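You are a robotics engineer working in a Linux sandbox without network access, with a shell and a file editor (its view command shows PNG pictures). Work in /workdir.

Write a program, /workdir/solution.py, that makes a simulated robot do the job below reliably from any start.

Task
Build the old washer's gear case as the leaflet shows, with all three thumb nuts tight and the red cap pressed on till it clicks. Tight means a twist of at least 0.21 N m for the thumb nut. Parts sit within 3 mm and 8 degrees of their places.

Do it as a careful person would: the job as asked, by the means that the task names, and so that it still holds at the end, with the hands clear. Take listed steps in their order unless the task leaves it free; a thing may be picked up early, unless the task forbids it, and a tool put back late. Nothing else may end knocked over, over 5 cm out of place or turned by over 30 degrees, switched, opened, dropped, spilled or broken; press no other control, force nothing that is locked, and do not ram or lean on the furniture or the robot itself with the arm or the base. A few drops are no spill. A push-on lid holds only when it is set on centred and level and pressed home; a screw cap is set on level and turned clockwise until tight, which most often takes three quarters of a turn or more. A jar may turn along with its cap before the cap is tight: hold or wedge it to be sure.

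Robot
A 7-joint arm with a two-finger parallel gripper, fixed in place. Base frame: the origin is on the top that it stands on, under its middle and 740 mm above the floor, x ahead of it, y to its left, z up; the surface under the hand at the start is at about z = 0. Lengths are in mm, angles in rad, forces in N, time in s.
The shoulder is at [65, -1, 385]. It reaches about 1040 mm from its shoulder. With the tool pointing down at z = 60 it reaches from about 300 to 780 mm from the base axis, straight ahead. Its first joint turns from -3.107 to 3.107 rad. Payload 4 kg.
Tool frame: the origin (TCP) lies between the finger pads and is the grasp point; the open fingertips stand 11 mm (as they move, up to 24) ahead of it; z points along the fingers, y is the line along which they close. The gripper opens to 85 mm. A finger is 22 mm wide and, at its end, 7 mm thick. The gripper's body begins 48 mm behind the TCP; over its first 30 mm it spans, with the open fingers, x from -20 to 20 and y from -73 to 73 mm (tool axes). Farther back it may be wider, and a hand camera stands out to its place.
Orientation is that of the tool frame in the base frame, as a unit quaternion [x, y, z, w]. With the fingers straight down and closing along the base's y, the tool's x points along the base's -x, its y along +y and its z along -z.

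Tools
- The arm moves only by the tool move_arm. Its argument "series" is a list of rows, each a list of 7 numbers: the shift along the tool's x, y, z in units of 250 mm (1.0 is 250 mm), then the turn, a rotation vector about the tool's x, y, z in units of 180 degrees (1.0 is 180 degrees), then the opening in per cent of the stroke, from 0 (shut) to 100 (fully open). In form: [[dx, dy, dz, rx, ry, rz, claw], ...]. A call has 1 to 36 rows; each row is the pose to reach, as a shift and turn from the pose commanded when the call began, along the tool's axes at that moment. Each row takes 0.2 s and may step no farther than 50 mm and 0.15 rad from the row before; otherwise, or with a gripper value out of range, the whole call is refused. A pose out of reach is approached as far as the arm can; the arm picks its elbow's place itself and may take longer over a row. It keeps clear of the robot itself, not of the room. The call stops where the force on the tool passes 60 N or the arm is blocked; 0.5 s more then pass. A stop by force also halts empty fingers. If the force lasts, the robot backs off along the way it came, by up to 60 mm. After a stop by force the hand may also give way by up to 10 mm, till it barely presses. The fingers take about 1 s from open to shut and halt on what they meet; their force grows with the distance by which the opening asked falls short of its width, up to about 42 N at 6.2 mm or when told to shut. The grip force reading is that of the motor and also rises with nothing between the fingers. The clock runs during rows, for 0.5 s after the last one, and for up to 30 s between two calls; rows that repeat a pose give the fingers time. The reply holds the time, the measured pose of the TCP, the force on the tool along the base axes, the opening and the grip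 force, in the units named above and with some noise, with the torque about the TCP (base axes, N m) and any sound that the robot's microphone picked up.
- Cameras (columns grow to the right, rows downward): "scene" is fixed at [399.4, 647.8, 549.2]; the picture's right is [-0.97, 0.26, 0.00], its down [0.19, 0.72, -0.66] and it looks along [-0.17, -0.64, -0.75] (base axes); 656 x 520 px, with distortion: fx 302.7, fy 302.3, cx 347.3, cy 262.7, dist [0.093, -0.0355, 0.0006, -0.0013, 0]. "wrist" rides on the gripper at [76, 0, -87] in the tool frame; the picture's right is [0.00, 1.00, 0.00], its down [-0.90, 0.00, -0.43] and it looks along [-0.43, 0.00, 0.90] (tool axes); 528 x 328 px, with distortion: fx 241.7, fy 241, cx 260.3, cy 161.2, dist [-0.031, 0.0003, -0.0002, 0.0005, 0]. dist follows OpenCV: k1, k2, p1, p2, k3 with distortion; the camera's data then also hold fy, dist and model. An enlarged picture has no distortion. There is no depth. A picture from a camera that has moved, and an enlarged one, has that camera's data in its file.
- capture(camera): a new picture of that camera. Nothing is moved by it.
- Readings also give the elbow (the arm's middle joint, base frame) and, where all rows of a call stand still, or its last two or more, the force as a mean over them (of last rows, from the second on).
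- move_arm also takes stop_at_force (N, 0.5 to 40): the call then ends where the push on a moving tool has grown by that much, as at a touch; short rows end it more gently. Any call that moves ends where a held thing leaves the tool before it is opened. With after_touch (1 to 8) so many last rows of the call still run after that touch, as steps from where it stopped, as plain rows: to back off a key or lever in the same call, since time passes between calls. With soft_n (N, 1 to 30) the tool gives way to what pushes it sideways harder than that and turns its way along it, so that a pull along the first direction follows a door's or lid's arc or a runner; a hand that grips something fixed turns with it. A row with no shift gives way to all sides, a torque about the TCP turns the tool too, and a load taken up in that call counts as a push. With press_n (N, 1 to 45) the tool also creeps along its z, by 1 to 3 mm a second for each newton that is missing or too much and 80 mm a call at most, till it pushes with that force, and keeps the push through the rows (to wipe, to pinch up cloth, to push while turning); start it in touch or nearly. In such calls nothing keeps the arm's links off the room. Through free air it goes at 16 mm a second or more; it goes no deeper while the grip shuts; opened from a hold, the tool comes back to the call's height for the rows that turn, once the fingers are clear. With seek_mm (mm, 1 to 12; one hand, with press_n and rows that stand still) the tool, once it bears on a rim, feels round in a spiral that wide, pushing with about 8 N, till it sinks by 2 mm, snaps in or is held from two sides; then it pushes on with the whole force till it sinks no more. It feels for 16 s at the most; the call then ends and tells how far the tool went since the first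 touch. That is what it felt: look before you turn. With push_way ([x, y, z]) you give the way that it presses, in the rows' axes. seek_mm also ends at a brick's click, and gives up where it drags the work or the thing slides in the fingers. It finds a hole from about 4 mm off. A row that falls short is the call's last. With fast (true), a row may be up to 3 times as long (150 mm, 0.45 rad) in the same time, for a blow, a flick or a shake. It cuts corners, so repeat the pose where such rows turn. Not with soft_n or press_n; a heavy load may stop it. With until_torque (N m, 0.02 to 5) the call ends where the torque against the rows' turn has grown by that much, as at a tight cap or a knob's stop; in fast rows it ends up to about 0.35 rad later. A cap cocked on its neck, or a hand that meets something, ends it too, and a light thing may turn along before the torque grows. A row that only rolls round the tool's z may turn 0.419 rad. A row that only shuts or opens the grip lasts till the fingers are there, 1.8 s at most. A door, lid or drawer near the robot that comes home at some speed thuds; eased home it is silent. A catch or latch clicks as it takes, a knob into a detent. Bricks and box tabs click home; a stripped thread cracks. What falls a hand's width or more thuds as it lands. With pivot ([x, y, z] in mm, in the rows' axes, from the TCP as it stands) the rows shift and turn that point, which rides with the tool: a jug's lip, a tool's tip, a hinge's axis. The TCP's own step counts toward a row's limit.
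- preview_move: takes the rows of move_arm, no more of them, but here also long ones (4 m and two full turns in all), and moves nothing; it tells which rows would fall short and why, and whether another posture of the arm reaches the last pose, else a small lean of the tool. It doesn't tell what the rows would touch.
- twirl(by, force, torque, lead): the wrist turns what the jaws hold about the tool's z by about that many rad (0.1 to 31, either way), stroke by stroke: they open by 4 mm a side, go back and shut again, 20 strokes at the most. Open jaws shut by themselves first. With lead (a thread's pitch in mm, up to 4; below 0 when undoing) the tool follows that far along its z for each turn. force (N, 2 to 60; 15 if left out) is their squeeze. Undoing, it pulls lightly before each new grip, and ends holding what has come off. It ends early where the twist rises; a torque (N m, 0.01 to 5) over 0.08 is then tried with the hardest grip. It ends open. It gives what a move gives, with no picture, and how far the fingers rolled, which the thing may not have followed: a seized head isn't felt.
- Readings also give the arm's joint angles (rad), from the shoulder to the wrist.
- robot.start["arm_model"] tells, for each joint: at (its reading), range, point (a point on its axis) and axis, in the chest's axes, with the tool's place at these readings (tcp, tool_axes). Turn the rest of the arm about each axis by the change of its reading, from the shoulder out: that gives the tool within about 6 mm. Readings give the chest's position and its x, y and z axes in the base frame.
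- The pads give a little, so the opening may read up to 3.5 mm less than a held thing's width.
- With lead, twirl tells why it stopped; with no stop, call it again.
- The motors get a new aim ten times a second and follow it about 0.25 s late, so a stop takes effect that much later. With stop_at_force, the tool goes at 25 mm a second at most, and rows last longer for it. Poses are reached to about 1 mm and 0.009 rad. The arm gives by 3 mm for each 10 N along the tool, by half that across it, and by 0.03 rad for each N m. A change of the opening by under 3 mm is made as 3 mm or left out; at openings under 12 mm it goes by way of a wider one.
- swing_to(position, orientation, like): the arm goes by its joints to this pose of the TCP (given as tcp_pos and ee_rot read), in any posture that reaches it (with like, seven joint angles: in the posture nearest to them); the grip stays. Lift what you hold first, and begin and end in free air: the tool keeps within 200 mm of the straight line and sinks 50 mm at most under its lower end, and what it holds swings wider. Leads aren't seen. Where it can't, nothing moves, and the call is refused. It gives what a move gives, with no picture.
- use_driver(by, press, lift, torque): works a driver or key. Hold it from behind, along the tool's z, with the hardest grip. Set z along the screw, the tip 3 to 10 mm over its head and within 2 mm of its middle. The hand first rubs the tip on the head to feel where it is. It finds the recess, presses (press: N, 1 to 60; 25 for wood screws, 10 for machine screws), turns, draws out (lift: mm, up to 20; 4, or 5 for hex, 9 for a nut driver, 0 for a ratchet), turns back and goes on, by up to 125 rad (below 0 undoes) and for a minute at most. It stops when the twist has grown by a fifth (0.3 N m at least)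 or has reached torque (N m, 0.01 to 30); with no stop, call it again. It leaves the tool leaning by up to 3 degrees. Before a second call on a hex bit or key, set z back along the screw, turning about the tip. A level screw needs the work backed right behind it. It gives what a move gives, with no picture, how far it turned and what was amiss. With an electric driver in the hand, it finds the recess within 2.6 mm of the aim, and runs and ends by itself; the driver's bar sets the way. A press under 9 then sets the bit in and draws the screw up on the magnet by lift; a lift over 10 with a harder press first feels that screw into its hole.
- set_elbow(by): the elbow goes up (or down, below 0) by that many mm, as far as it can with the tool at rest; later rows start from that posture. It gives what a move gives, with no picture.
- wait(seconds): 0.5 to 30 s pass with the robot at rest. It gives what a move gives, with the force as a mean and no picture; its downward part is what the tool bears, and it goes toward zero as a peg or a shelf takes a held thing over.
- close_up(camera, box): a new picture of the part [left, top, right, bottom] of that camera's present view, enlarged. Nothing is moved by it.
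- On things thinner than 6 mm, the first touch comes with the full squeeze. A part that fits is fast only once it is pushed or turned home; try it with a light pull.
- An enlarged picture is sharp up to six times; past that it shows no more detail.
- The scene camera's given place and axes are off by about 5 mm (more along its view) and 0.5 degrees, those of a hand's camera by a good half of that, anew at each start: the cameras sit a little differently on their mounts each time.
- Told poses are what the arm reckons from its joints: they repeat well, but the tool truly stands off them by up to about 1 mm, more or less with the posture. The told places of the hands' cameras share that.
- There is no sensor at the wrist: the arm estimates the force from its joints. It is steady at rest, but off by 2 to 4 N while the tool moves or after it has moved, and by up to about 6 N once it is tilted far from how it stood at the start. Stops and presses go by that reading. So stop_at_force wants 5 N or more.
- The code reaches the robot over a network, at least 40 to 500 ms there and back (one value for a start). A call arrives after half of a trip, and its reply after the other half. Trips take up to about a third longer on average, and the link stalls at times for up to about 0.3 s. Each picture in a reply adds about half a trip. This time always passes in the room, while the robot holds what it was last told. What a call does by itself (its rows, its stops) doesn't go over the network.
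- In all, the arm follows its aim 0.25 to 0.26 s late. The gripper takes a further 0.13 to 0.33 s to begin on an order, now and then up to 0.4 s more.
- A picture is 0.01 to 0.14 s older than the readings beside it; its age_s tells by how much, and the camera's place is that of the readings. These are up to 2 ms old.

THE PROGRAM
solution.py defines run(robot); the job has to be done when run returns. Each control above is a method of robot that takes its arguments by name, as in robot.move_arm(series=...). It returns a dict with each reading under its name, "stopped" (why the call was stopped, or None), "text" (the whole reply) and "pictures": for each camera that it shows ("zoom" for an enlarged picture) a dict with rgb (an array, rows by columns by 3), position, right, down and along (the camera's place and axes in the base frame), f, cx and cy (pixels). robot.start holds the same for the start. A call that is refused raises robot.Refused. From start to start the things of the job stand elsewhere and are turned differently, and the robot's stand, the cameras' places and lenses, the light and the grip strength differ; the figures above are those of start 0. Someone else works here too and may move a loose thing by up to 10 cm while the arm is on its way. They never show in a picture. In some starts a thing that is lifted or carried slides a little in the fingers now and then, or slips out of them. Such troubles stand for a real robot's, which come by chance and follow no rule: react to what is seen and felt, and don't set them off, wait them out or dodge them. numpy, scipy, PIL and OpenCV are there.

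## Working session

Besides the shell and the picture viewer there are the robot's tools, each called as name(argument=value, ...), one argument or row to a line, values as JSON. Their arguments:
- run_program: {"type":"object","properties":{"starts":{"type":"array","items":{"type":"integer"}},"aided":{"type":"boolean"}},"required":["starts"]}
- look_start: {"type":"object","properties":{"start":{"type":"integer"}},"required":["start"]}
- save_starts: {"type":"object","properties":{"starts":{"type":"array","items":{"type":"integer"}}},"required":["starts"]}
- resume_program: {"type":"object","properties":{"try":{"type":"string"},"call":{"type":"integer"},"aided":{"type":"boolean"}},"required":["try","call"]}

Start 0 reads:
t: 0.0
tcp_pos: [143.3, 411.8, 331.6]
ee_rot: [0.002, 1.0, 0.0, -0.001]
force: [0.0, 0.0, 0.0]
ft_torque: [0.0, 0.0, 0.0]
finger_gap: 85.1
finger_force: 0.1
joint angles: [1.292, 0.34, -0.103, 1.696, 0.037, 1.107, 1.733]
elbow: [103.9, 133.2, 781.9]
chest position: [-0.0, 0.1, 385.0]
chest axes: [[1.0, 0.0, 0.0], [0.0, 1.0, 0.0], [0.0, 0.0, 1.0]]
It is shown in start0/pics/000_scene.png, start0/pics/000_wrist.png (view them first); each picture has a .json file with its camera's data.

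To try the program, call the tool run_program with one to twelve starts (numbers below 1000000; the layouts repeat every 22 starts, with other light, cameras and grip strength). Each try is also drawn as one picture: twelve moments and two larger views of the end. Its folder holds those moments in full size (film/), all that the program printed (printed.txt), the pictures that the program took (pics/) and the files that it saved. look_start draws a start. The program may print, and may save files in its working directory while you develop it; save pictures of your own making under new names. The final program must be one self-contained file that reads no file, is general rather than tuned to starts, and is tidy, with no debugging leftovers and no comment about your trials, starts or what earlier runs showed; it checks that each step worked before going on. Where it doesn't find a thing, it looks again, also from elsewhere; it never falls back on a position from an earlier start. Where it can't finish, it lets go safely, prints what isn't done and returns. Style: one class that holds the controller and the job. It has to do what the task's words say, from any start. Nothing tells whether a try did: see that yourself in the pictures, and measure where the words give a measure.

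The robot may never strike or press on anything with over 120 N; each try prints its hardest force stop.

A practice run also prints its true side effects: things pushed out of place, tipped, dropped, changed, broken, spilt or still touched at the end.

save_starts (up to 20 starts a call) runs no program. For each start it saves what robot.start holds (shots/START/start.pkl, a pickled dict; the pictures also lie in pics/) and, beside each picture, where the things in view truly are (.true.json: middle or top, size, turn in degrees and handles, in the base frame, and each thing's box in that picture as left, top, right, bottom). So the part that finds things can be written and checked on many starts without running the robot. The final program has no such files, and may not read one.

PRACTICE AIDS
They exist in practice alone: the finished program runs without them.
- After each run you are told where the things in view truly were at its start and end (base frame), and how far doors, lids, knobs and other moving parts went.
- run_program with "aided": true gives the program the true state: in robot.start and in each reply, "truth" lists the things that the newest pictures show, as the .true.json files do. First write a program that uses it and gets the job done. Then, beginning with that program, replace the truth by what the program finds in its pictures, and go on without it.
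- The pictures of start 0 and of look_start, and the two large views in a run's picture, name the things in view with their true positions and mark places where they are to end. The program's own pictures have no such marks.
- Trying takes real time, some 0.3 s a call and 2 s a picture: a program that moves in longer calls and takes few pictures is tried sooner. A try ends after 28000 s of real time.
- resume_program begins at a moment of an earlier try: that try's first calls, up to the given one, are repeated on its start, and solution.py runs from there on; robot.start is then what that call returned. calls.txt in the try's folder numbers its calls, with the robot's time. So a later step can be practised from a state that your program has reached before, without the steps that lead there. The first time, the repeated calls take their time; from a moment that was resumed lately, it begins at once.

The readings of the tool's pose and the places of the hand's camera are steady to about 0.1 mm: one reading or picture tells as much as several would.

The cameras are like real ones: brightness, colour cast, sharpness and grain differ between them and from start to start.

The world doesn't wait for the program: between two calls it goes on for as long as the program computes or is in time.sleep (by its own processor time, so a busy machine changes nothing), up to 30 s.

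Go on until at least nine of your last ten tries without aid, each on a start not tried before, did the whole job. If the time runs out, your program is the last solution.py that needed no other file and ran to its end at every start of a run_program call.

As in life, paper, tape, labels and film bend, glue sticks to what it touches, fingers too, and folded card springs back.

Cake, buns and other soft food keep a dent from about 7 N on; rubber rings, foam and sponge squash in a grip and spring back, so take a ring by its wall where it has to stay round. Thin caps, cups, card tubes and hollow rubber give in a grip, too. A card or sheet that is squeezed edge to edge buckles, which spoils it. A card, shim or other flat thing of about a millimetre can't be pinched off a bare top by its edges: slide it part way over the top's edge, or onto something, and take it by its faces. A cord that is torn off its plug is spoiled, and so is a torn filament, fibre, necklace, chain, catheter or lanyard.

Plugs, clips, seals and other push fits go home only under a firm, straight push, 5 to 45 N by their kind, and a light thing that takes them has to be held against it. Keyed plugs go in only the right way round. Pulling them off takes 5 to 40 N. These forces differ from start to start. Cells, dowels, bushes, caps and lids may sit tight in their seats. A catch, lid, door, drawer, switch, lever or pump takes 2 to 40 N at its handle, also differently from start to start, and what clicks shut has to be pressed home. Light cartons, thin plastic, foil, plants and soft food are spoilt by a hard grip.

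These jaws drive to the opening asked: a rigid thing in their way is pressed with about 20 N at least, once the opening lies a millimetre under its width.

```bash
cd /workdir; ls -laR . | head -50; cat start0/pics/*.json; nproc; free -g; python3 -V; pip list 2>/dev/null | head -50
```

```text
.:
total 16
drwxr-xr-x  4 agent agent 4096 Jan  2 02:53 .
drwxr-xr-x 22 root  root  4096 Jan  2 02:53 ..
drwxr-xr-x  2 agent agent 4096 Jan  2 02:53 pics
drwxr-xr-x  3 agent agent 4096 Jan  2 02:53 start0

./pics:
total 8
drwxr-xr-x 2 agent agent 4096 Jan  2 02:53 .
drwxr-xr-x 4 agent agent 4096 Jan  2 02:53 ..

./start0:
total 12
drwxr-xr-x 3 agent agent 4096 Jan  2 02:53 .
drwxr-xr-x 4 agent agent 4096 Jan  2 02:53 ..
drwxr-xr-x 2 agent agent 4096 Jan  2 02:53 pics

./start0/pics:
total 808
drwxr-xr-x 2 agent agent   4096 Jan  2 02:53 .
drwxr-xr-x 3 agent agent   4096 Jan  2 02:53 ..
-rw-r--r-- 1 agent agent    270 Jan  1  1970 000_scene.json
-rw-r--r-- 1 agent agent 544221 Jan  1  1970 000_scene.png
-rw-r--r-- 1 agent agent    268 Jan  1  1970 000_wrist.json
-rw-r--r-- 1 agent agent 265257 Jan  1  1970 000_wrist.png
{"position": [399.4, 647.8, 549.2], "right": [-0.9661, 0.258, 0.0], "down": [0.1936, 0.725, -0.661], "along": [-0.1705, -0.6386, -0.7504], "f": 302.7, "cx": 347.3, "cy": 262.7, "fy": 302.3, "dist": [0.093, -0.0355, 0.0006, -0.0013, 0], "model": "radial", "age_s": 0.094}{"position": [67.0, 412.1, 417.6], "right": [0.004, 1.0, 0.0021], "down": [0.9034, -0.0045, 0.4288], "along": [0.4288, 0.0002, -0.9034], "f": 241.7, "cx": 260.3, "cy": 161.2, "fy": 241.0, "dist": [-0.031, 0.0003, -0.0002, 0.0005, 0], "model": "radial", "age_s": 0.046}2
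               total        used        free      shared  buff/cache   available
Mem:               3           0           3           0           0           3
Swap:              0           0           0
Python 3.13.15
```

View /workdir/start0/pics/000_scene.png

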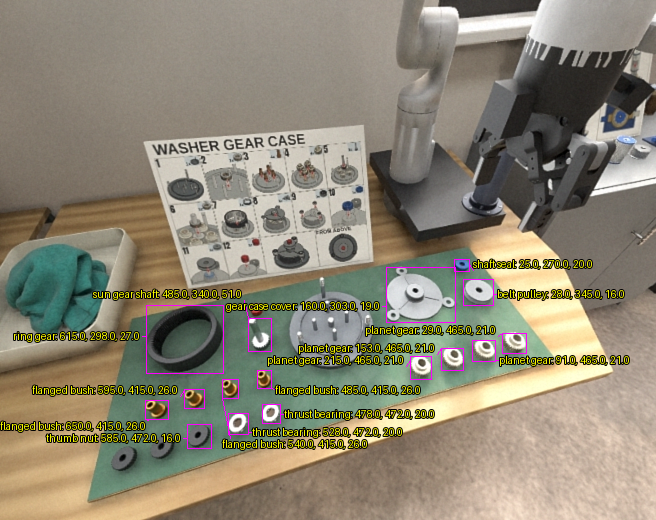

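View /workdir/start0/pics/000_wrist.png

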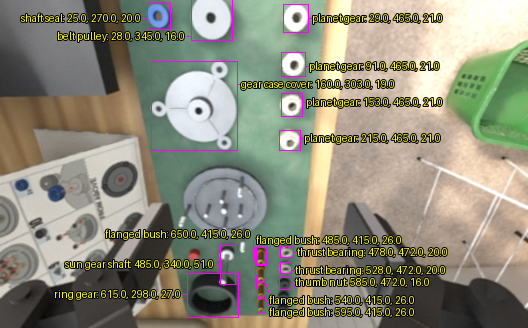

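save_starts(
  starts=[0,1,2,3,4,5,6,7,8,9,10,11,12,13,14,15,16,17,18,19],
)

```text
shots/0: start.pkl, pics/000_scene.true.json, pics/000_wrist.true.json
shots/1: start.pkl, pics/000_scene.true.json, pics/000_wrist.true.json
shots/2: start.pkl, pics/000_scene.true.json, pics/000_wrist.true.json
shots/3: start.pkl, pics/000_scene.true.json, pics/000_wrist.true.json
shots/4: start.pkl, pics/000_scene.true.json, pics/000_wrist.true.json
start 5: the simulator could not run this start; take another
shots/6: start.pkl, pics/000_scene.true.json, pics/000_wrist.true.json
shots/7: start.pkl, pics/000_scene.true.json, pics/000_wrist.true.json
shots/8: start.pkl, pics/000_scene.true.json, pics/000_wrist.true.json
shots/9: start.pkl, pics/000_scene.true.json, pics/000_wrist.true.json
shots/10: start.pkl, pics/000_scene.true.json, pics/000_wrist.true.json
start 11: the simulator could not run this start; take another
shots/12: start.pkl, pics/000_scene.true.json, pics/000_wrist.true.json
start 13: the simulator could not run this start; take another
shots/14: start.pkl, pics/000_scene.true.json, pics/000_wrist.true.json
shots/15: start.pkl, pics/000_scene.true.json, pics/000_wrist.true.json
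shots/16: start.pkl, pics/000_scene.true.json, pics/000_wrist.true.json
shots/17: start.pkl, pics/000_scene.true.json, pics/000_wrist.true.json
shots/18: start.pkl, pics/000_scene.true.json, pics/000_wrist.true.json
shots/19: start.pkl, pics/000_scene.true.json, pics/000_wrist.true.json
```

```bash
cd /workdir; cat > solution.py <<'E'
def run(robot):
    print({k:v for k,v in robot.start.items() if k!='pictures'})
    print(dir(robot))
    r=robot.close_up(camera='scene', box=[140,120,380,290])
    print(r['text'])
    for b in ([145,140,260,230],[255,135,375,225],[155,195,270,285],[255,190,375,280],[270,265,385,375]):
        r=robot.close_up(camera='scene', box=b)
    print({k:(v if k!='rgb' else v.shape) for k,v in r['pictures']['zoom'].items()})
E
```

```text
(no output)
```

run_program(
  starts=[0],
  aided=true,
)

```text
start 0: the program ran to its end; ended at 3 s after 6 calls; force stops 0; side effects: none; picture: runs/002_start0/film.png
truly, at the start (base frame, mm): thrust bearing middle [478.0, 472.0, 20.0], turned -180.0 degrees; thrust bearing middle [528.0, 472.0, 20.0], turned -180.0 degrees; flanged bush middle [485.0, 415.0, 26.0], turned -180.0 degrees; planet gear middle [215.0, 465.0, 21.0], turned -180.0 degrees; flanged bush middle [540.0, 415.0, 26.0], turned -180.0 degrees; planet gear middle [153.0, 465.0, 21.0], turned -180.0 degrees; flanged bush middle [595.0, 415.0, 26.0], turned -180.0 degrees; planet gear middle [91.0, 465.0, 21.0], turned -180.0 degrees; flanged bush middle [650.0, 415.0, 26.0], turned -180.0 degrees; planet gear middle [29.0, 465.0, 21.0], turned -180.0 degrees; sun gear shaft middle [485.0, 340.0, 51.0], turned -180.0 degrees; ring gear middle [615.0, 298.0, 27.0], turned -180.0 degrees; gear case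 cover middle [160.0, 303.0, 19.0], turned 180.0 degrees; shaft seal middle [25.0, 270.0, 20.0], turned -180.0 degrees; belt pulley middle [28.0, 345.0, 16.0], turned -180.0 degrees; thumb nut middle [585.0, 472.0, 16.0], turned -180.0 degrees
truly, at the end (base frame, mm): thrust bearing middle [478.0, 472.0, 20.0], turned -180.0 degrees; thrust bearing middle [528.0, 472.0, 20.0], turned -180.0 degrees; flanged bush middle [485.0, 415.0, 26.0], turned -180.0 degrees; planet gear middle [215.0, 465.0, 21.0], turned -180.0 degrees; flanged bush middle [540.0, 415.0, 26.0], turned -180.0 degrees; planet gear middle [153.0, 465.0, 21.0], turned -180.0 degrees; flanged bush middle [595.0, 415.0, 26.0], turned -180.0 degrees; planet gear middle [91.0, 465.0, 21.0], turned -180.0 degrees; flanged bush middle [650.0, 415.0, 26.0], turned -180.0 degrees; planet gear middle [29.0, 465.0, 21.0], turned -180.0 degrees; sun gear shaft middle [485.0, 340.0, 51.0], turned -180.0 degrees; ring gear middle [615.0, 298.0, 27.0], turned -180.0 degrees; gear case cover middle [160.0, 303.0, 19.0], turned 180.0 degrees; shaft seal middle [25.0, 270.0, 20.0], turned -180.0 degrees; belt pulley middle [28.0, 345.0, 16.0], turned -180.0 degrees; thumb nut middle [585.0, 472.0, 16.0], turned -180.0 degrees
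', 'centre': [29.0, 465.0, 21.0], 'size': [32.0, 32.0, 26.0], 'yaw': -180.0, 'tilt': 0, 'foot_top_z': [8.0, 34.0]}, {'name': 'sun gear shaft', 'centre': [485.0, 340.0, 51.0], 'size': [29.0, 29.0, 85.0], 'yaw': -180.0, 'tilt': 0, 'foot_top_z': [8.0, 93.0]}, {'name': 'ring gear', 'centre': [615.0, 298.0, 27.0], 'size': [116.0, 116.0, 38.0], 'yaw': -180.0, 'tilt': 0, 'foot_top_z': [8.0, 46.0]}, {'name': 'gear case cover', 'centre': [160.0, 303.0, 19.0], 'size': [149.0, 144.0, 21.0], 'yaw': 180.0, 'tilt': 0, 'foot_top_z': [8.0, 29.0]}, {'name': 'shaft seal', 'centre': [25.0, 270.0, 20.0], 'size': [30.0, 30.0, 10.0], 'yaw': -180.0, 'tilt': 0, 'foot_top_z': [15.0, 25.0]}, {'name': 'belt pulley', 'centre': [28.0, 345.0, 16.0], 'size': [56.0, 56.0, 16.0], 'yaw': -180.0, 'tilt': 0, 'foot_top_z': [8.0, 24.0]}, {'name': 'thumb nut', 'centre': [585.0, 472.0, 16.0], 'size': [28.0, 28.0, 16.0], 'yaw': -180.0, 'tilt': 0, 'foot_top_z': [8.0, 24.0]}], 'arm_model': {'at': [1.29119, 0.34104, -0.1028, 1.69576, 0.03735, 1.10636, 1.73381], 'range': [[-3.05433, 3.05433], [-2.19911, 2.19911], [-3.05433, 3.05433], [0.03491, 2.53073], [-3.05433, 3.05433], [-2.04204, 2.04204], [-3.05433, 3.05433]], 'point': [[60.0, 0.0, -128.3], [65.2, -1.5, 0.0], [90.7, 64.4, 198.3], [103.9, 133.2, 396.8], [128.3, 318.2, 303.7], [143.7, 411.6, 256.3], [143.4, 411.8, 88.8]], 'axis': [[0.0, 0.0, 1.0], [-0.9612, 0.2759, 0.0], [-0.0923, -0.3215, -0.9424], [-0.9828, 0.1815, 0.0343], [-0.1473, -0.882, 0.4476], [-0.9863, 0.1652, 0.001], [0.0009, -0.0005, 1.0]], 'slides': [False, False, False, False, False, False, False], 'tcp': [143.3, 411.8, -53.2], 'tool_axes': [[-1.0, 0.003, 0.0009], [0.003, 1.0, 0.0005], [-0.0009, 0.0005, -1.0]]}}
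['Refused', '__class__', '__copy__', '__deepcopy__', '__delattr__', '__dict__', '__dir__', '__doc__', '__eq__', '__firstlineno__', '__format__', '__ge__', '__getattr__', '__getattribute__', '__getstate__', '__gt__', '__hash__', '__init__', '__init_subclass__', '__le__', '__lt__', '__module__', '__ne__', '__new__', '__reduce__', '__reduce_ex__', '__repr__', '__setattr__', '__sizeof__', '__static_attributes__', '__str__', '__subclasshook__', '__weakref__', '_answer', '_n', 'start']
2.82 times; it has an f, cx and cy of its own
{'position': array([399.4, 647.8, 549.2]), 'right': array([-0.9661,  0.258 ,  0.    ]), 'down': array([ 0.1936,  0.725 , -0.661 ]), 'along': array([-0.1705, -0.6386, -0.7504]), 'f': 1450.4, 'cx': 421.6, 'cy': -11.0, 'age_s': 0.064, 'rgb': (521, 656, 3)}
```

```bash
cd /workdir; ls -R runs | head -60; cat runs/002_start0/printed.txt | head -c 3000; echo; cat shots/0/pics/000_scene.true.json
```

```text
runs:
002_start0

runs/002_start0:
calls.txt
film
film.png
pics
printed.txt
solution.py

runs/002_start0/film:
00_0s.png
01_0s.png
02_0s.png
03_0s.png
04_0s.png
05_0s.png
06_3s.png
07_3s.png
08_3s.png
09_3s.png
10_3s.png
11_3s.png

runs/002_start0/pics:
000_scene.json
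000_scene.png
000_wrist.json
000_wrist.png
001_zoom.json
001_zoom.png
002_zoom.json
002_zoom.png
003_zoom.json
003_zoom.png
004_zoom.json
004_zoom.png
005_zoom.json
005_zoom.png
006_zoom.json
006_zoom.png
{'stopped': None, 'text': 't: 0.0\ntcp_pos: [143.3, 411.8, 331.6]\nee_rot: [0.002, 1.0, 0.0, -0.001]\nforce: [0.0, 0.0, 0.0]\nft_torque: [0.0, 0.0, 0.0]\nfinger_gap: 85.1\nfinger_force: 0.1\njoint angles: [1.292, 0.34, -0.103, 1.696, 0.037, 1.107, 1.733]\nelbow: [103.9, 133.2, 781.9]\nchest position: [-0.0, 0.1, 385.0]\nchest axes: [[1.0, 0.0, 0.0], [0.0, 1.0, 0.0], [0.0, 0.0, 1.0]]', 't': 0.0, 'tcp_pos': [143.3, 411.8, 331.6], 'ee_rot': [0.002, 1.0, 0.0, -0.001], 'force': [0.0, 0.0, 0.0], 'ft_torque': [0.0, 0.0, 0.0], 'finger_gap': 85.1, 'finger_force': 0.1, 'joint angles': [1.292, 0.34, -0.103, 1.696, 0.037, 1.107, 1.733], 'elbow': [103.9, 133.2, 781.9], 'chest position': [-0.0, 0.1, 385.0], 'chest axes': [[1.0, 0.0, 0.0], [0.0, 1.0, 0.0], [0.0, 0.0, 1.0]], 'truth': [{'name': 'thrust bearing', 'centre': [478.0, 472.0, 20.0], 'size': [26.0, 26.0, 10.0], 'yaw': -180.0, 'tilt': 0, 'foot_top_z': [15.0, 25.0]}, {'name': 'thrust bearing', 'centre': [528.0, 472.0, 20.0], 'size': [26.0, 26.0, 10.0], 'yaw': -180.0, 'tilt': 0, 'foot_top_z': [15.0, 25.0]}, {'name': 'flanged bush', 'centre': [485.0, 415.0, 26.0], 'size': [20.0, 20.0, 36.0], 'yaw': -180.0, 'tilt': 0, 'foot_top_z': [8.0, 44.0]}, {'name': 'planet gear', 'centre': [215.0, 465.0, 21.0], 'size': [32.0, 32.0, 26.0], 'yaw': -180.0, 'tilt': 0, 'foot_top_z': [8.0, 34.0]}, {'name': 'flanged bush', 'centre': [540.0, 415.0, 26.0], 'size': [20.0, 20.0, 36.0], 'yaw': -180.0, 'tilt': 0, 'foot_top_z': [8.0, 44.0]}, {'name': 'planet gear', 'centre': [153.0, 465.0, 21.0], 'size': [32.0, 32.0, 26.0], 'yaw': -180.0, 'tilt': 0, 'foot_top_z':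 [8.0, 34.0]}, {'name': 'flanged bush', 'centre': [595.0, 415.0, 26.0], 'size': [20.0, 20.0, 36.0], 'yaw': -180.0, 'tilt': 0, 'foot_top_z': [8.0, 44.0]}, {'name': 'planet gear', 'centre': [91.0, 465.0, 21.0], 'size': [32.0, 32.0, 26.0], 'yaw': -180.0, 'tilt': 0, 'foot_top_z': [8.0, 34.0]}, {'name': 'flanged bush', 'centre': [650.0, 415.0, 26.0], 'size': [20.0, 20.0, 36.0], 'yaw': -180.0, 'tilt': 0, 'foot_top_z': [8.0, 44.0]}, {'name': 'planet gear', 'centre': [29.0, 465.0, 21.0], 'size': [32.0, 32.0, 26.0], 'yaw': -180.0, 'tilt': 0, 'foot_top_z': [8.0, 34.0]}, {'name': 'sun gear shaft', 'centre': [485.0, 340.0, 51.0], 'size': [29.0, 29.0, 85.0], 'yaw': -180.0, 'tilt': 0, 'foot_top_z': [8.0, 93.0]}, {'name': 'ring gear', 'centre': [615.0, 298.0, 27.0], 'size': [116.0, 116.0, 38.0], 'yaw': -180.0, 'tilt': 0, 'foot_top_z': [8.0, 46.0]}, {'name': 'gear case cover', 'centre': [160.0, 303.0, 19.0], 'size': [149.0, 144.0, 21.0], 'yaw': 180.0, 'tilt': 0, 'foot_top_z': [8.0, 29.0]}, {'name': 'shaft seal', 'centre': [25.0, 270.0, 20.0], 'size': [30.0, 30.0, 10.0], 'yaw': -180.0, 'tilt': 0, 'foot_top_z': [15.0, 25.0]}, {'name': 'belt pulley', 'centre': [28.0, 345.0, 16.0], 'size': [56.0, 56.0, 16.0], 'yaw': -180.0, 'tilt': 0, 'foot_top_z': [8.0, 24.0]}, {'name': 'thumb nut', 'centre': [585.0, 472.0, 16.0], 'size': [28.0, 28.0, 16.0], 'yaw': -180.0, 'tilt': 0, 'foot_top_z': [8.0, 24.0]}
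{"time_s": 0.0, "things": [{"name": "thrust bearing", "centre": [478.0, 472.0, 20.0], "size": [26.0, 26.0, 10.0], "yaw": -180.0, "tilt": 0, "foot_top_z": [15.0, 25.0], "box": [262, 404, 280, 423]}, {"name": "thrust bearing", "centre": [528.0, 472.0, 20.0], "size": [26.0, 26.0, 10.0], "yaw": -180.0, "tilt": 0, "foot_top_z": [15.0, 25.0], "box": [228, 413, 248, 434]}, {"name": "flanged bush", "centre": [485.0, 415.0, 26.0], "size": [20.0, 20.0, 36.0], "yaw": -180.0, "tilt": 0, "foot_top_z": [8.0, 44.0], "box": [257, 370, 271, 388]}, {"name": "planet gear", "centre": [215.0, 465.0, 21.0], "size": [32.0, 32.0, 26.0], "yaw": -180.0, "tilt": 0, "foot_top_z": [8.0, 34.0], "box": [410, 356, 431, 379]}, {"name": "flanged bush", "centre": [540.0, 415.0, 26.0], "size": [20.0, 20.0, 36.0], "yaw": -180.0, "tilt": 0, "foot_top_z": [8.0, 44.0], "box": [222, 379, 238, 398]}, {"name": "planet gear", "centre": [153.0, 465.0, 21.0], "size": [32.0, 32.0, 26.0], "yaw": -180.0, "tilt": 0, "foot_top_z": [8.0, 34.0], "box": [441, 348, 463, 370]}, {"name": "flanged bush", "centre": [595.0, 415.0, 26.0], "size": [20.0, 20.0, 36.0], "yaw": -180.0, "tilt": 0, "foot_top_z": [8.0, 44.0], "box": [184, 389, 204, 408]}, {"name": "planet gear", "centre": [91.0, 465.0, 21.0], "size": [32.0, 32.0, 26.0], "yaw": -180.0, "tilt": 0, "foot_top_z": [8.0, 34.0], "box": [472, 340, 495, 361]}, {"name": "flanged bush", "centre": [650.0, 415.0, 26.0], "size": [20.0, 20.0, 36.0], "yaw": -180.0, "tilt": 0, "foot_top_z": [8.0, 44.0], "box": [145, 400, 168, 419]}, {"name": "planet gear", "centre": [29.0, 465.0, 21.0], "size": [32.0, 32.0, 26.0], "yaw": -180.0, "tilt": 0, "foot_top_z": [8.0, 34.0], "box": [502, 333, 526, 353]}, {"name": "sun gear shaft", "centre": [485.0, 340.0, 51.0], "size": [29.0, 29.0, 85.0], "yaw":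 -180.0, "tilt": 0, "foot_top_z": [8.0, 93.0], "box": [248, 318, 271, 351]}, {"name": "ring gear", "centre": [615.0, 298.0, 27.0], "size": [116.0, 116.0, 38.0], "yaw": -180.0, "tilt": 0, "foot_top_z": [8.0, 46.0], "box": [146, 305, 223, 373]}, {"name": "gear case cover", "centre": [160.0, 303.0, 19.0], "size": [149.0, 144.0, 21.0], "yaw": 180.0, "tilt": 0, "foot_top_z": [8.0, 29.0], "box": [386, 267, 455, 322]}, {"name": "shaft seal", "centre": [25.0, 270.0, 20.0], "size": [30.0, 30.0, 10.0], "yaw": -180.0, "tilt": 0, "foot_top_z": [15.0, 25.0], "box": [454, 259, 469, 271]}, {"name": "belt pulley", "centre": [28.0, 345.0, 16.0], "size": [56.0, 56.0, 16.0], "yaw": -180.0, "tilt": 0, "foot_top_z": [8.0, 24.0], "box": [463, 279, 493, 305]}, {"name": "thumb nut", "centre": [585.0, 472.0, 16.0], "size": [28.0, 28.0, 16.0], "yaw": -180.0, "tilt": 0, "foot_top_z": [8.0, 24.0], "box": [187, 424, 211, 448]}]}
```

View /workdir/runs/002_start0/pics/001_zoom.png

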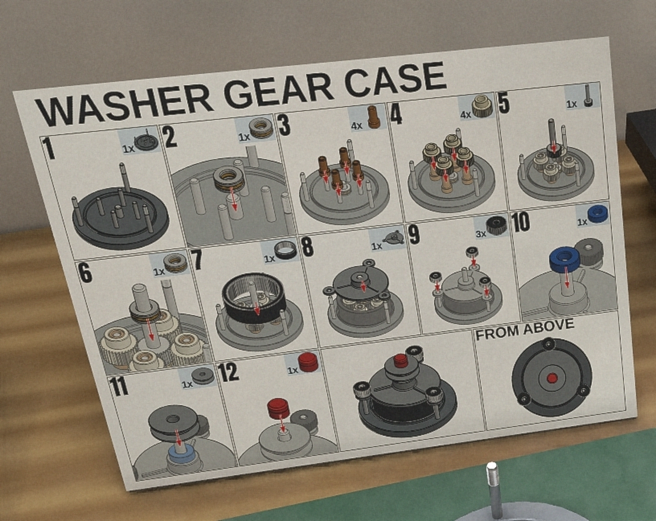

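View /workdir/runs/002_start0/pics/002_zoom.png

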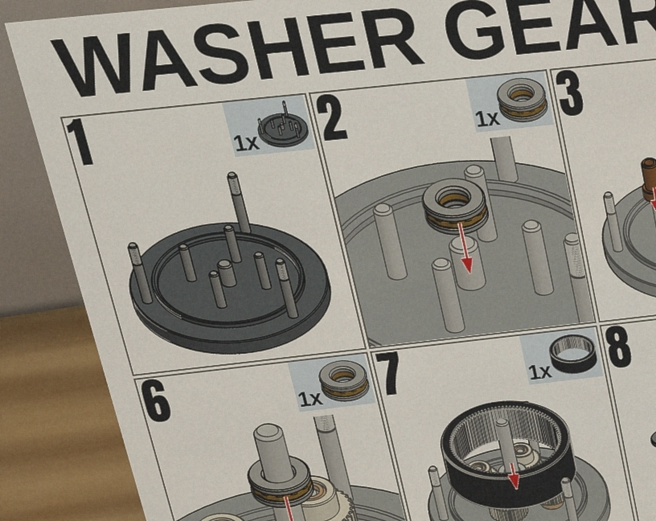

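View /workdir/runs/002_start0/pics/003_zoom.png

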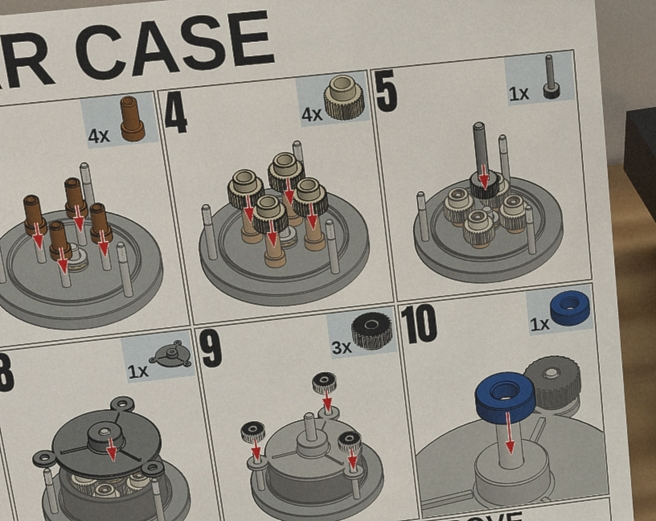

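View /workdir/runs/002_start0/pics/004_zoom.png

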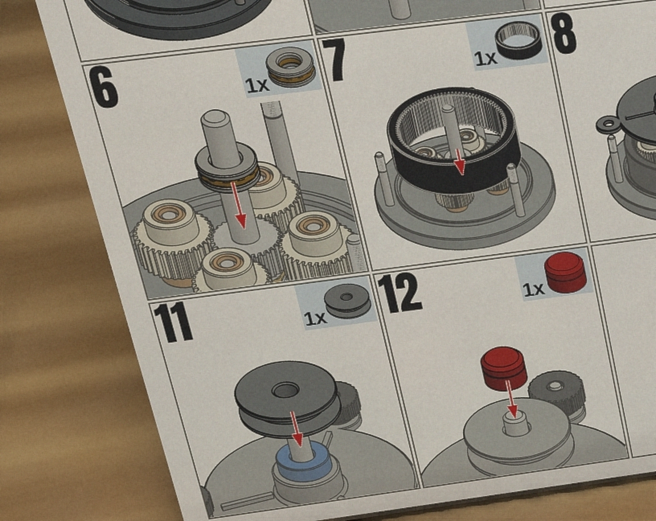

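View /workdir/runs/002_start0/pics/005_zoom.png

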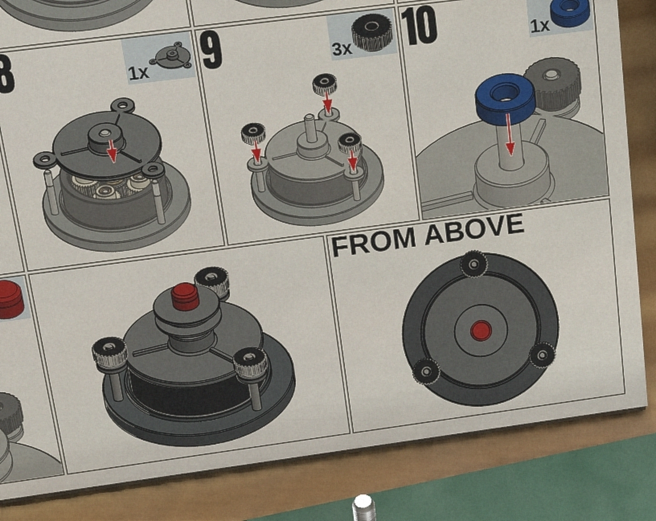

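View /workdir/runs/002_start0/pics/006_zoom.png

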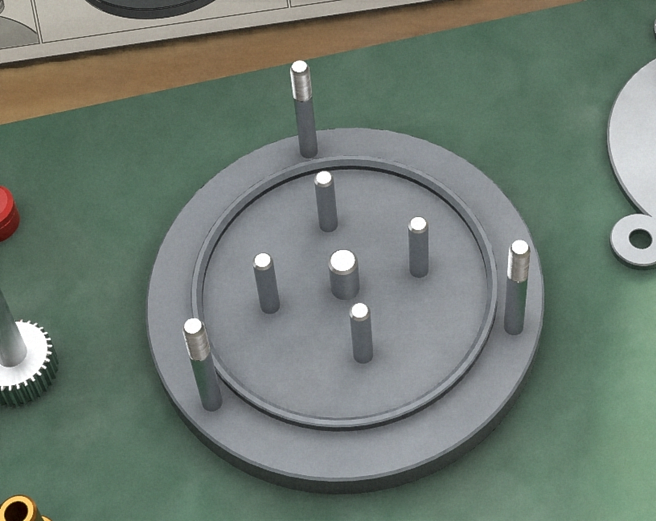

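```bash
cd /workdir; cat > /tmp/m.py <<'E'
import pickle,glob,json,cv2,numpy as np
ss=sorted(int(d.split('/')[1]) for d in glob.glob('shots/*') if glob.glob(d+'/start.pkl'))
ims=[];ws=[]
for s in ss:
    st=pickle.load(open(f'shots/{s}/start.pkl','rb'))
    p=st['pictures']['scene']; w=st['pictures']['wrist']
    print(s,st['tcp_pos'],st['ee_rot'],st['joint angles'],st['chest position'],'\n   ',p['position'],p['along'],p['f'],p['rgb'].shape,w['position'],w['f'],w['rgb'].shape)
    im=p['rgb'][:,:,::-1].copy(); cv2.putText(im,str(s),(10,30),0,1,(0,0,255),2); ims.append(cv2.resize(im,(656,520)))
    im=w['rgb'][:,:,::-1].copy(); cv2.putText(im,str(s),(10,30),0,1,(0,0,255),2); ws.append(cv2.resize(im,(528,328)))
print(st.keys(), p.keys())
while len(ims)%6: ims.append(ims[0]*0); ws.append(ws[0]*0)
for k in range(0,len(ims),6):
    cv2.imwrite(f'/tmp/sc{k//6}.png',np.vstack([np.hstack(ims[k:k+3]),np.hstack(ims[k+3:k+6])]))
cv2.imwrite('/tmp/ws.png',np.vstack([np.hstack(ws[k:k+3]) for k in range(0,len(ws),3)]))
E
python3 /tmp/m.py
```

```text
0 [143.3, 411.8, 331.6] [0.002, 1.0, 0.0, -0.001] [1.292, 0.34, -0.103, 1.696, 0.037, 1.107, 1.733] [-0.0, 0.1, 385.0] 
    [399.4 647.8 549.2] [-0.1705 -0.6386 -0.7504] 302.7 (520, 656, 3) [ 67.  412.1 417.6] 241.7 (328, 528, 3)
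1 [142.7, 494.5, 313.7] [0.0, 1.0, 0.001, 0.0] [1.374, 0.531, -0.047, 1.449, 0.026, 1.161, 1.717] [-0.0, 0.1, 384.7] 
    [399.2 499.3 708.5] [-0.2131 -0.1962 -0.9571] 266.6 (520, 656, 3) [ 66.7 494.6 399.8] 241.7 (328, 528, 3)
2 [483.4, 247.8, 354.0] [0.001, 1.0, 0.002, 0.001] [0.26, 0.51, -0.431, 1.4, 0.213, 1.274, 2.435] [-0.1, 0.0, 384.7] 
    [220.8 498.1 549. ] [ 0.2322 -0.5387 -0.8099] 260.8 (520, 656, 3) [406.9 247.9 440. ] 241.7 (328, 528, 3)
3 [87.0, 504.5, 299.0] [0.0, 1.0, 0.0, 0.0] [1.445, 0.559, -0.112, 1.456, 0.066, 1.131, 1.573] [-0.1, 0.1, 384.9] 
    [219.5 648.8 548.6] [-0.118  -0.3342 -0.9351] 282.5 (520, 656, 3) [ 10.8 504.8 385. ] 241.7 (328, 528, 3)
4 [157.3, 486.8, 293.0] [0.001, 1.0, 0.001, 0.0] [1.3, 0.545, -0.112, 1.501, 0.066, 1.098, 1.714] [0.2, -0.0, 384.6] 
    [ 51.4 648.5 549. ] [ 0.3974 -0.4249 -0.8133] 293.2 (520, 656, 3) [ 80.9 487.1 379.2] 241.7 (328, 528, 3)
6 [185.8, 413.8, 348.9] [0.0, 1.0, 0.001, 0.0] [1.225, 0.347, -0.066, 1.623, 0.024, 1.169, 1.845] [0.1, 0.1, 384.7] 
    [399.7 648.6 708.6] [-0.1026 -0.3921 -0.9142] 308.5 (520, 656, 3) [109.4 414.1 434.8] 241.7 (328, 528, 3)
7 [229.3, 398.4, 346.5] [0.0, 1.0, 0.0, 0.0] [1.082, 0.354, -0.117, 1.623, 0.044, 1.166, 1.934] [0.1, 0.1, 384.7] 
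    [399.6 647.6 549.3] [-0.1139 -0.6702 -0.7334] 311.8 (520, 656, 3) [153.  398.6 432.5] 241.7 (328, 528, 3)
8 [238.9, 488.3, 295.0] [0.0, 1.0, 0.0, 0.0] [1.1, 0.6, -0.199, 1.403, 0.122, 1.15, 1.827] [0.1, -0.1, 384.8] 
    [220.3 648.3 708.7] [ 0.0628 -0.474  -0.8783] 308.9 (520, 656, 3) [162.5 488.3 381.3] 241.7 (328, 528, 3)
9 [540.3, 50.6, 302.0] [0.0, 1.0, -0.001, -0.001] [-0.499, 0.77, -1.11, 1.51, 0.703, 1.306, 2.454] [-0.0, 0.0, 384.7] 
    [221.3 648.2 709. ] [ 0.3513 -0.5044 -0.7888] 267.7 (520, 656, 3) [464.3  50.9 388.2] 241.7 (328, 528, 3)
10 [319.5, 437.5, 274.8] [-0.001, 1.0, 0.001, 0.001] [0.934, 0.595, -0.162, 1.482, 0.105, 1.072, 2.025] [0.0, 0.0, 384.8] 
    [399.7 648.3 548.7] [-0.0737 -0.4593 -0.8852] 281.8 (520, 656, 3) [243.2 437.4 360.8] 241.7 (328, 528, 3)
12 [416.2, 350.2, 322.8] [0.0, 1.0, 0.0, 0.001] [0.651, 0.529, -0.199, 1.435, 0.108, 1.187, 2.278] [0.1, 0.0, 384.8] 
    [220.7 647.7 549.2] [ 0.1941 -0.6354 -0.7474] 275.7 (520, 656, 3) [339.7 350.3 408.6] 241.7 (328, 528, 3)
14 [389.5, 384.8, 336.4] [0.001, 1.0, 0.0, -0.001] [0.953, 0.522, 0.154, 1.389, -0.082, 1.239, 2.346] [0.2, -0.1, 384.8] 
    [220.9 647.8 549.2] [ 0.2607 -0.6064 -0.7512] 294.2 (520, 656, 3) [313.5 385.1 422.4] 241.7 (328, 528, 3)
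15 [448.8, 359.8, 261.1] [0.001, 1.0, -0.001, -0.001] [0.663, 0.654, -0.138, 1.415, 0.094, 1.08, 2.323] [0.1, -0.0, 384.9] 
    [220.5 647.9 549.1] [ 0.1518 -0.5745 -0.8043] 295.0 (520, 656, 3) [372.8 359.9 347.4] 241.7 (328, 528, 3)
16 [499.1, 217.0, 258.3] [0.0, 1.0, 0.0, 0.0] [0.134, 0.632, -0.52, 1.567, 0.349, 1.035, 2.389] [0.1, -0.0, 384.6] 
    [220.3 647.9 709.1] [ 0.0919 -0.6039 -0.7918] 285.2 (520, 656, 3) [422.9 217.1 344.3] 241.7 (328, 528, 3)
17 [424.0, 339.9, 257.2] [0.0, 1.0, 0.0, 0.0] [0.682, 0.592, -0.105, 1.548, 0.07, 1.005, 2.335] [-0.2, 0.1, 384.8] 
    [400.6 649.5 708.4] [ 0.1622 -0.1197 -0.9795] 268.8 (520, 656, 3) [347.9 340.2 343.2] 241.7 (328, 528, 3)
18 [474.7, 264.7, 358.0] [0.0, 1.0, 0.0, 0.001] [0.361, 0.497, -0.33, 1.388, 0.162, 1.283, 2.442] [0.1, -0.0, 385.0] 
    [220.6 647.6 549.4] [ 0.1857 -0.6835 -0.706 ] 274.3 (520, 656, 3) [398.4 265.  444.1] 241.7 (328, 528, 3)
19 [462.9, 153.5, 291.3] [0.0, 1.0, 0.0, 0.0] [-0.154, 0.527, -0.766, 1.717, 0.41, 1.065, 2.395] [-0.1, 0.1, 384.7] 
    [399.7 647.5 549.4] [-0.0772 -0.7032 -0.7068] 291.6 (520, 656, 3) [386.5 153.6 377.2] 241.7 (328, 528, 3)
dict_keys(['stopped', 'text', 't', 'tcp_pos', 'ee_rot', 'force', 'ft_torque', 'finger_gap', 'finger_force', 'joint angles', 'elbow', 'chest position', 'chest axes', 'pictures', 'arm_model']) dict_keys(['position', 'right', 'down', 'along', 'f', 'cx', 'cy', 'fy', 'dist', 'model', 'age_s', 'rgb'])
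```

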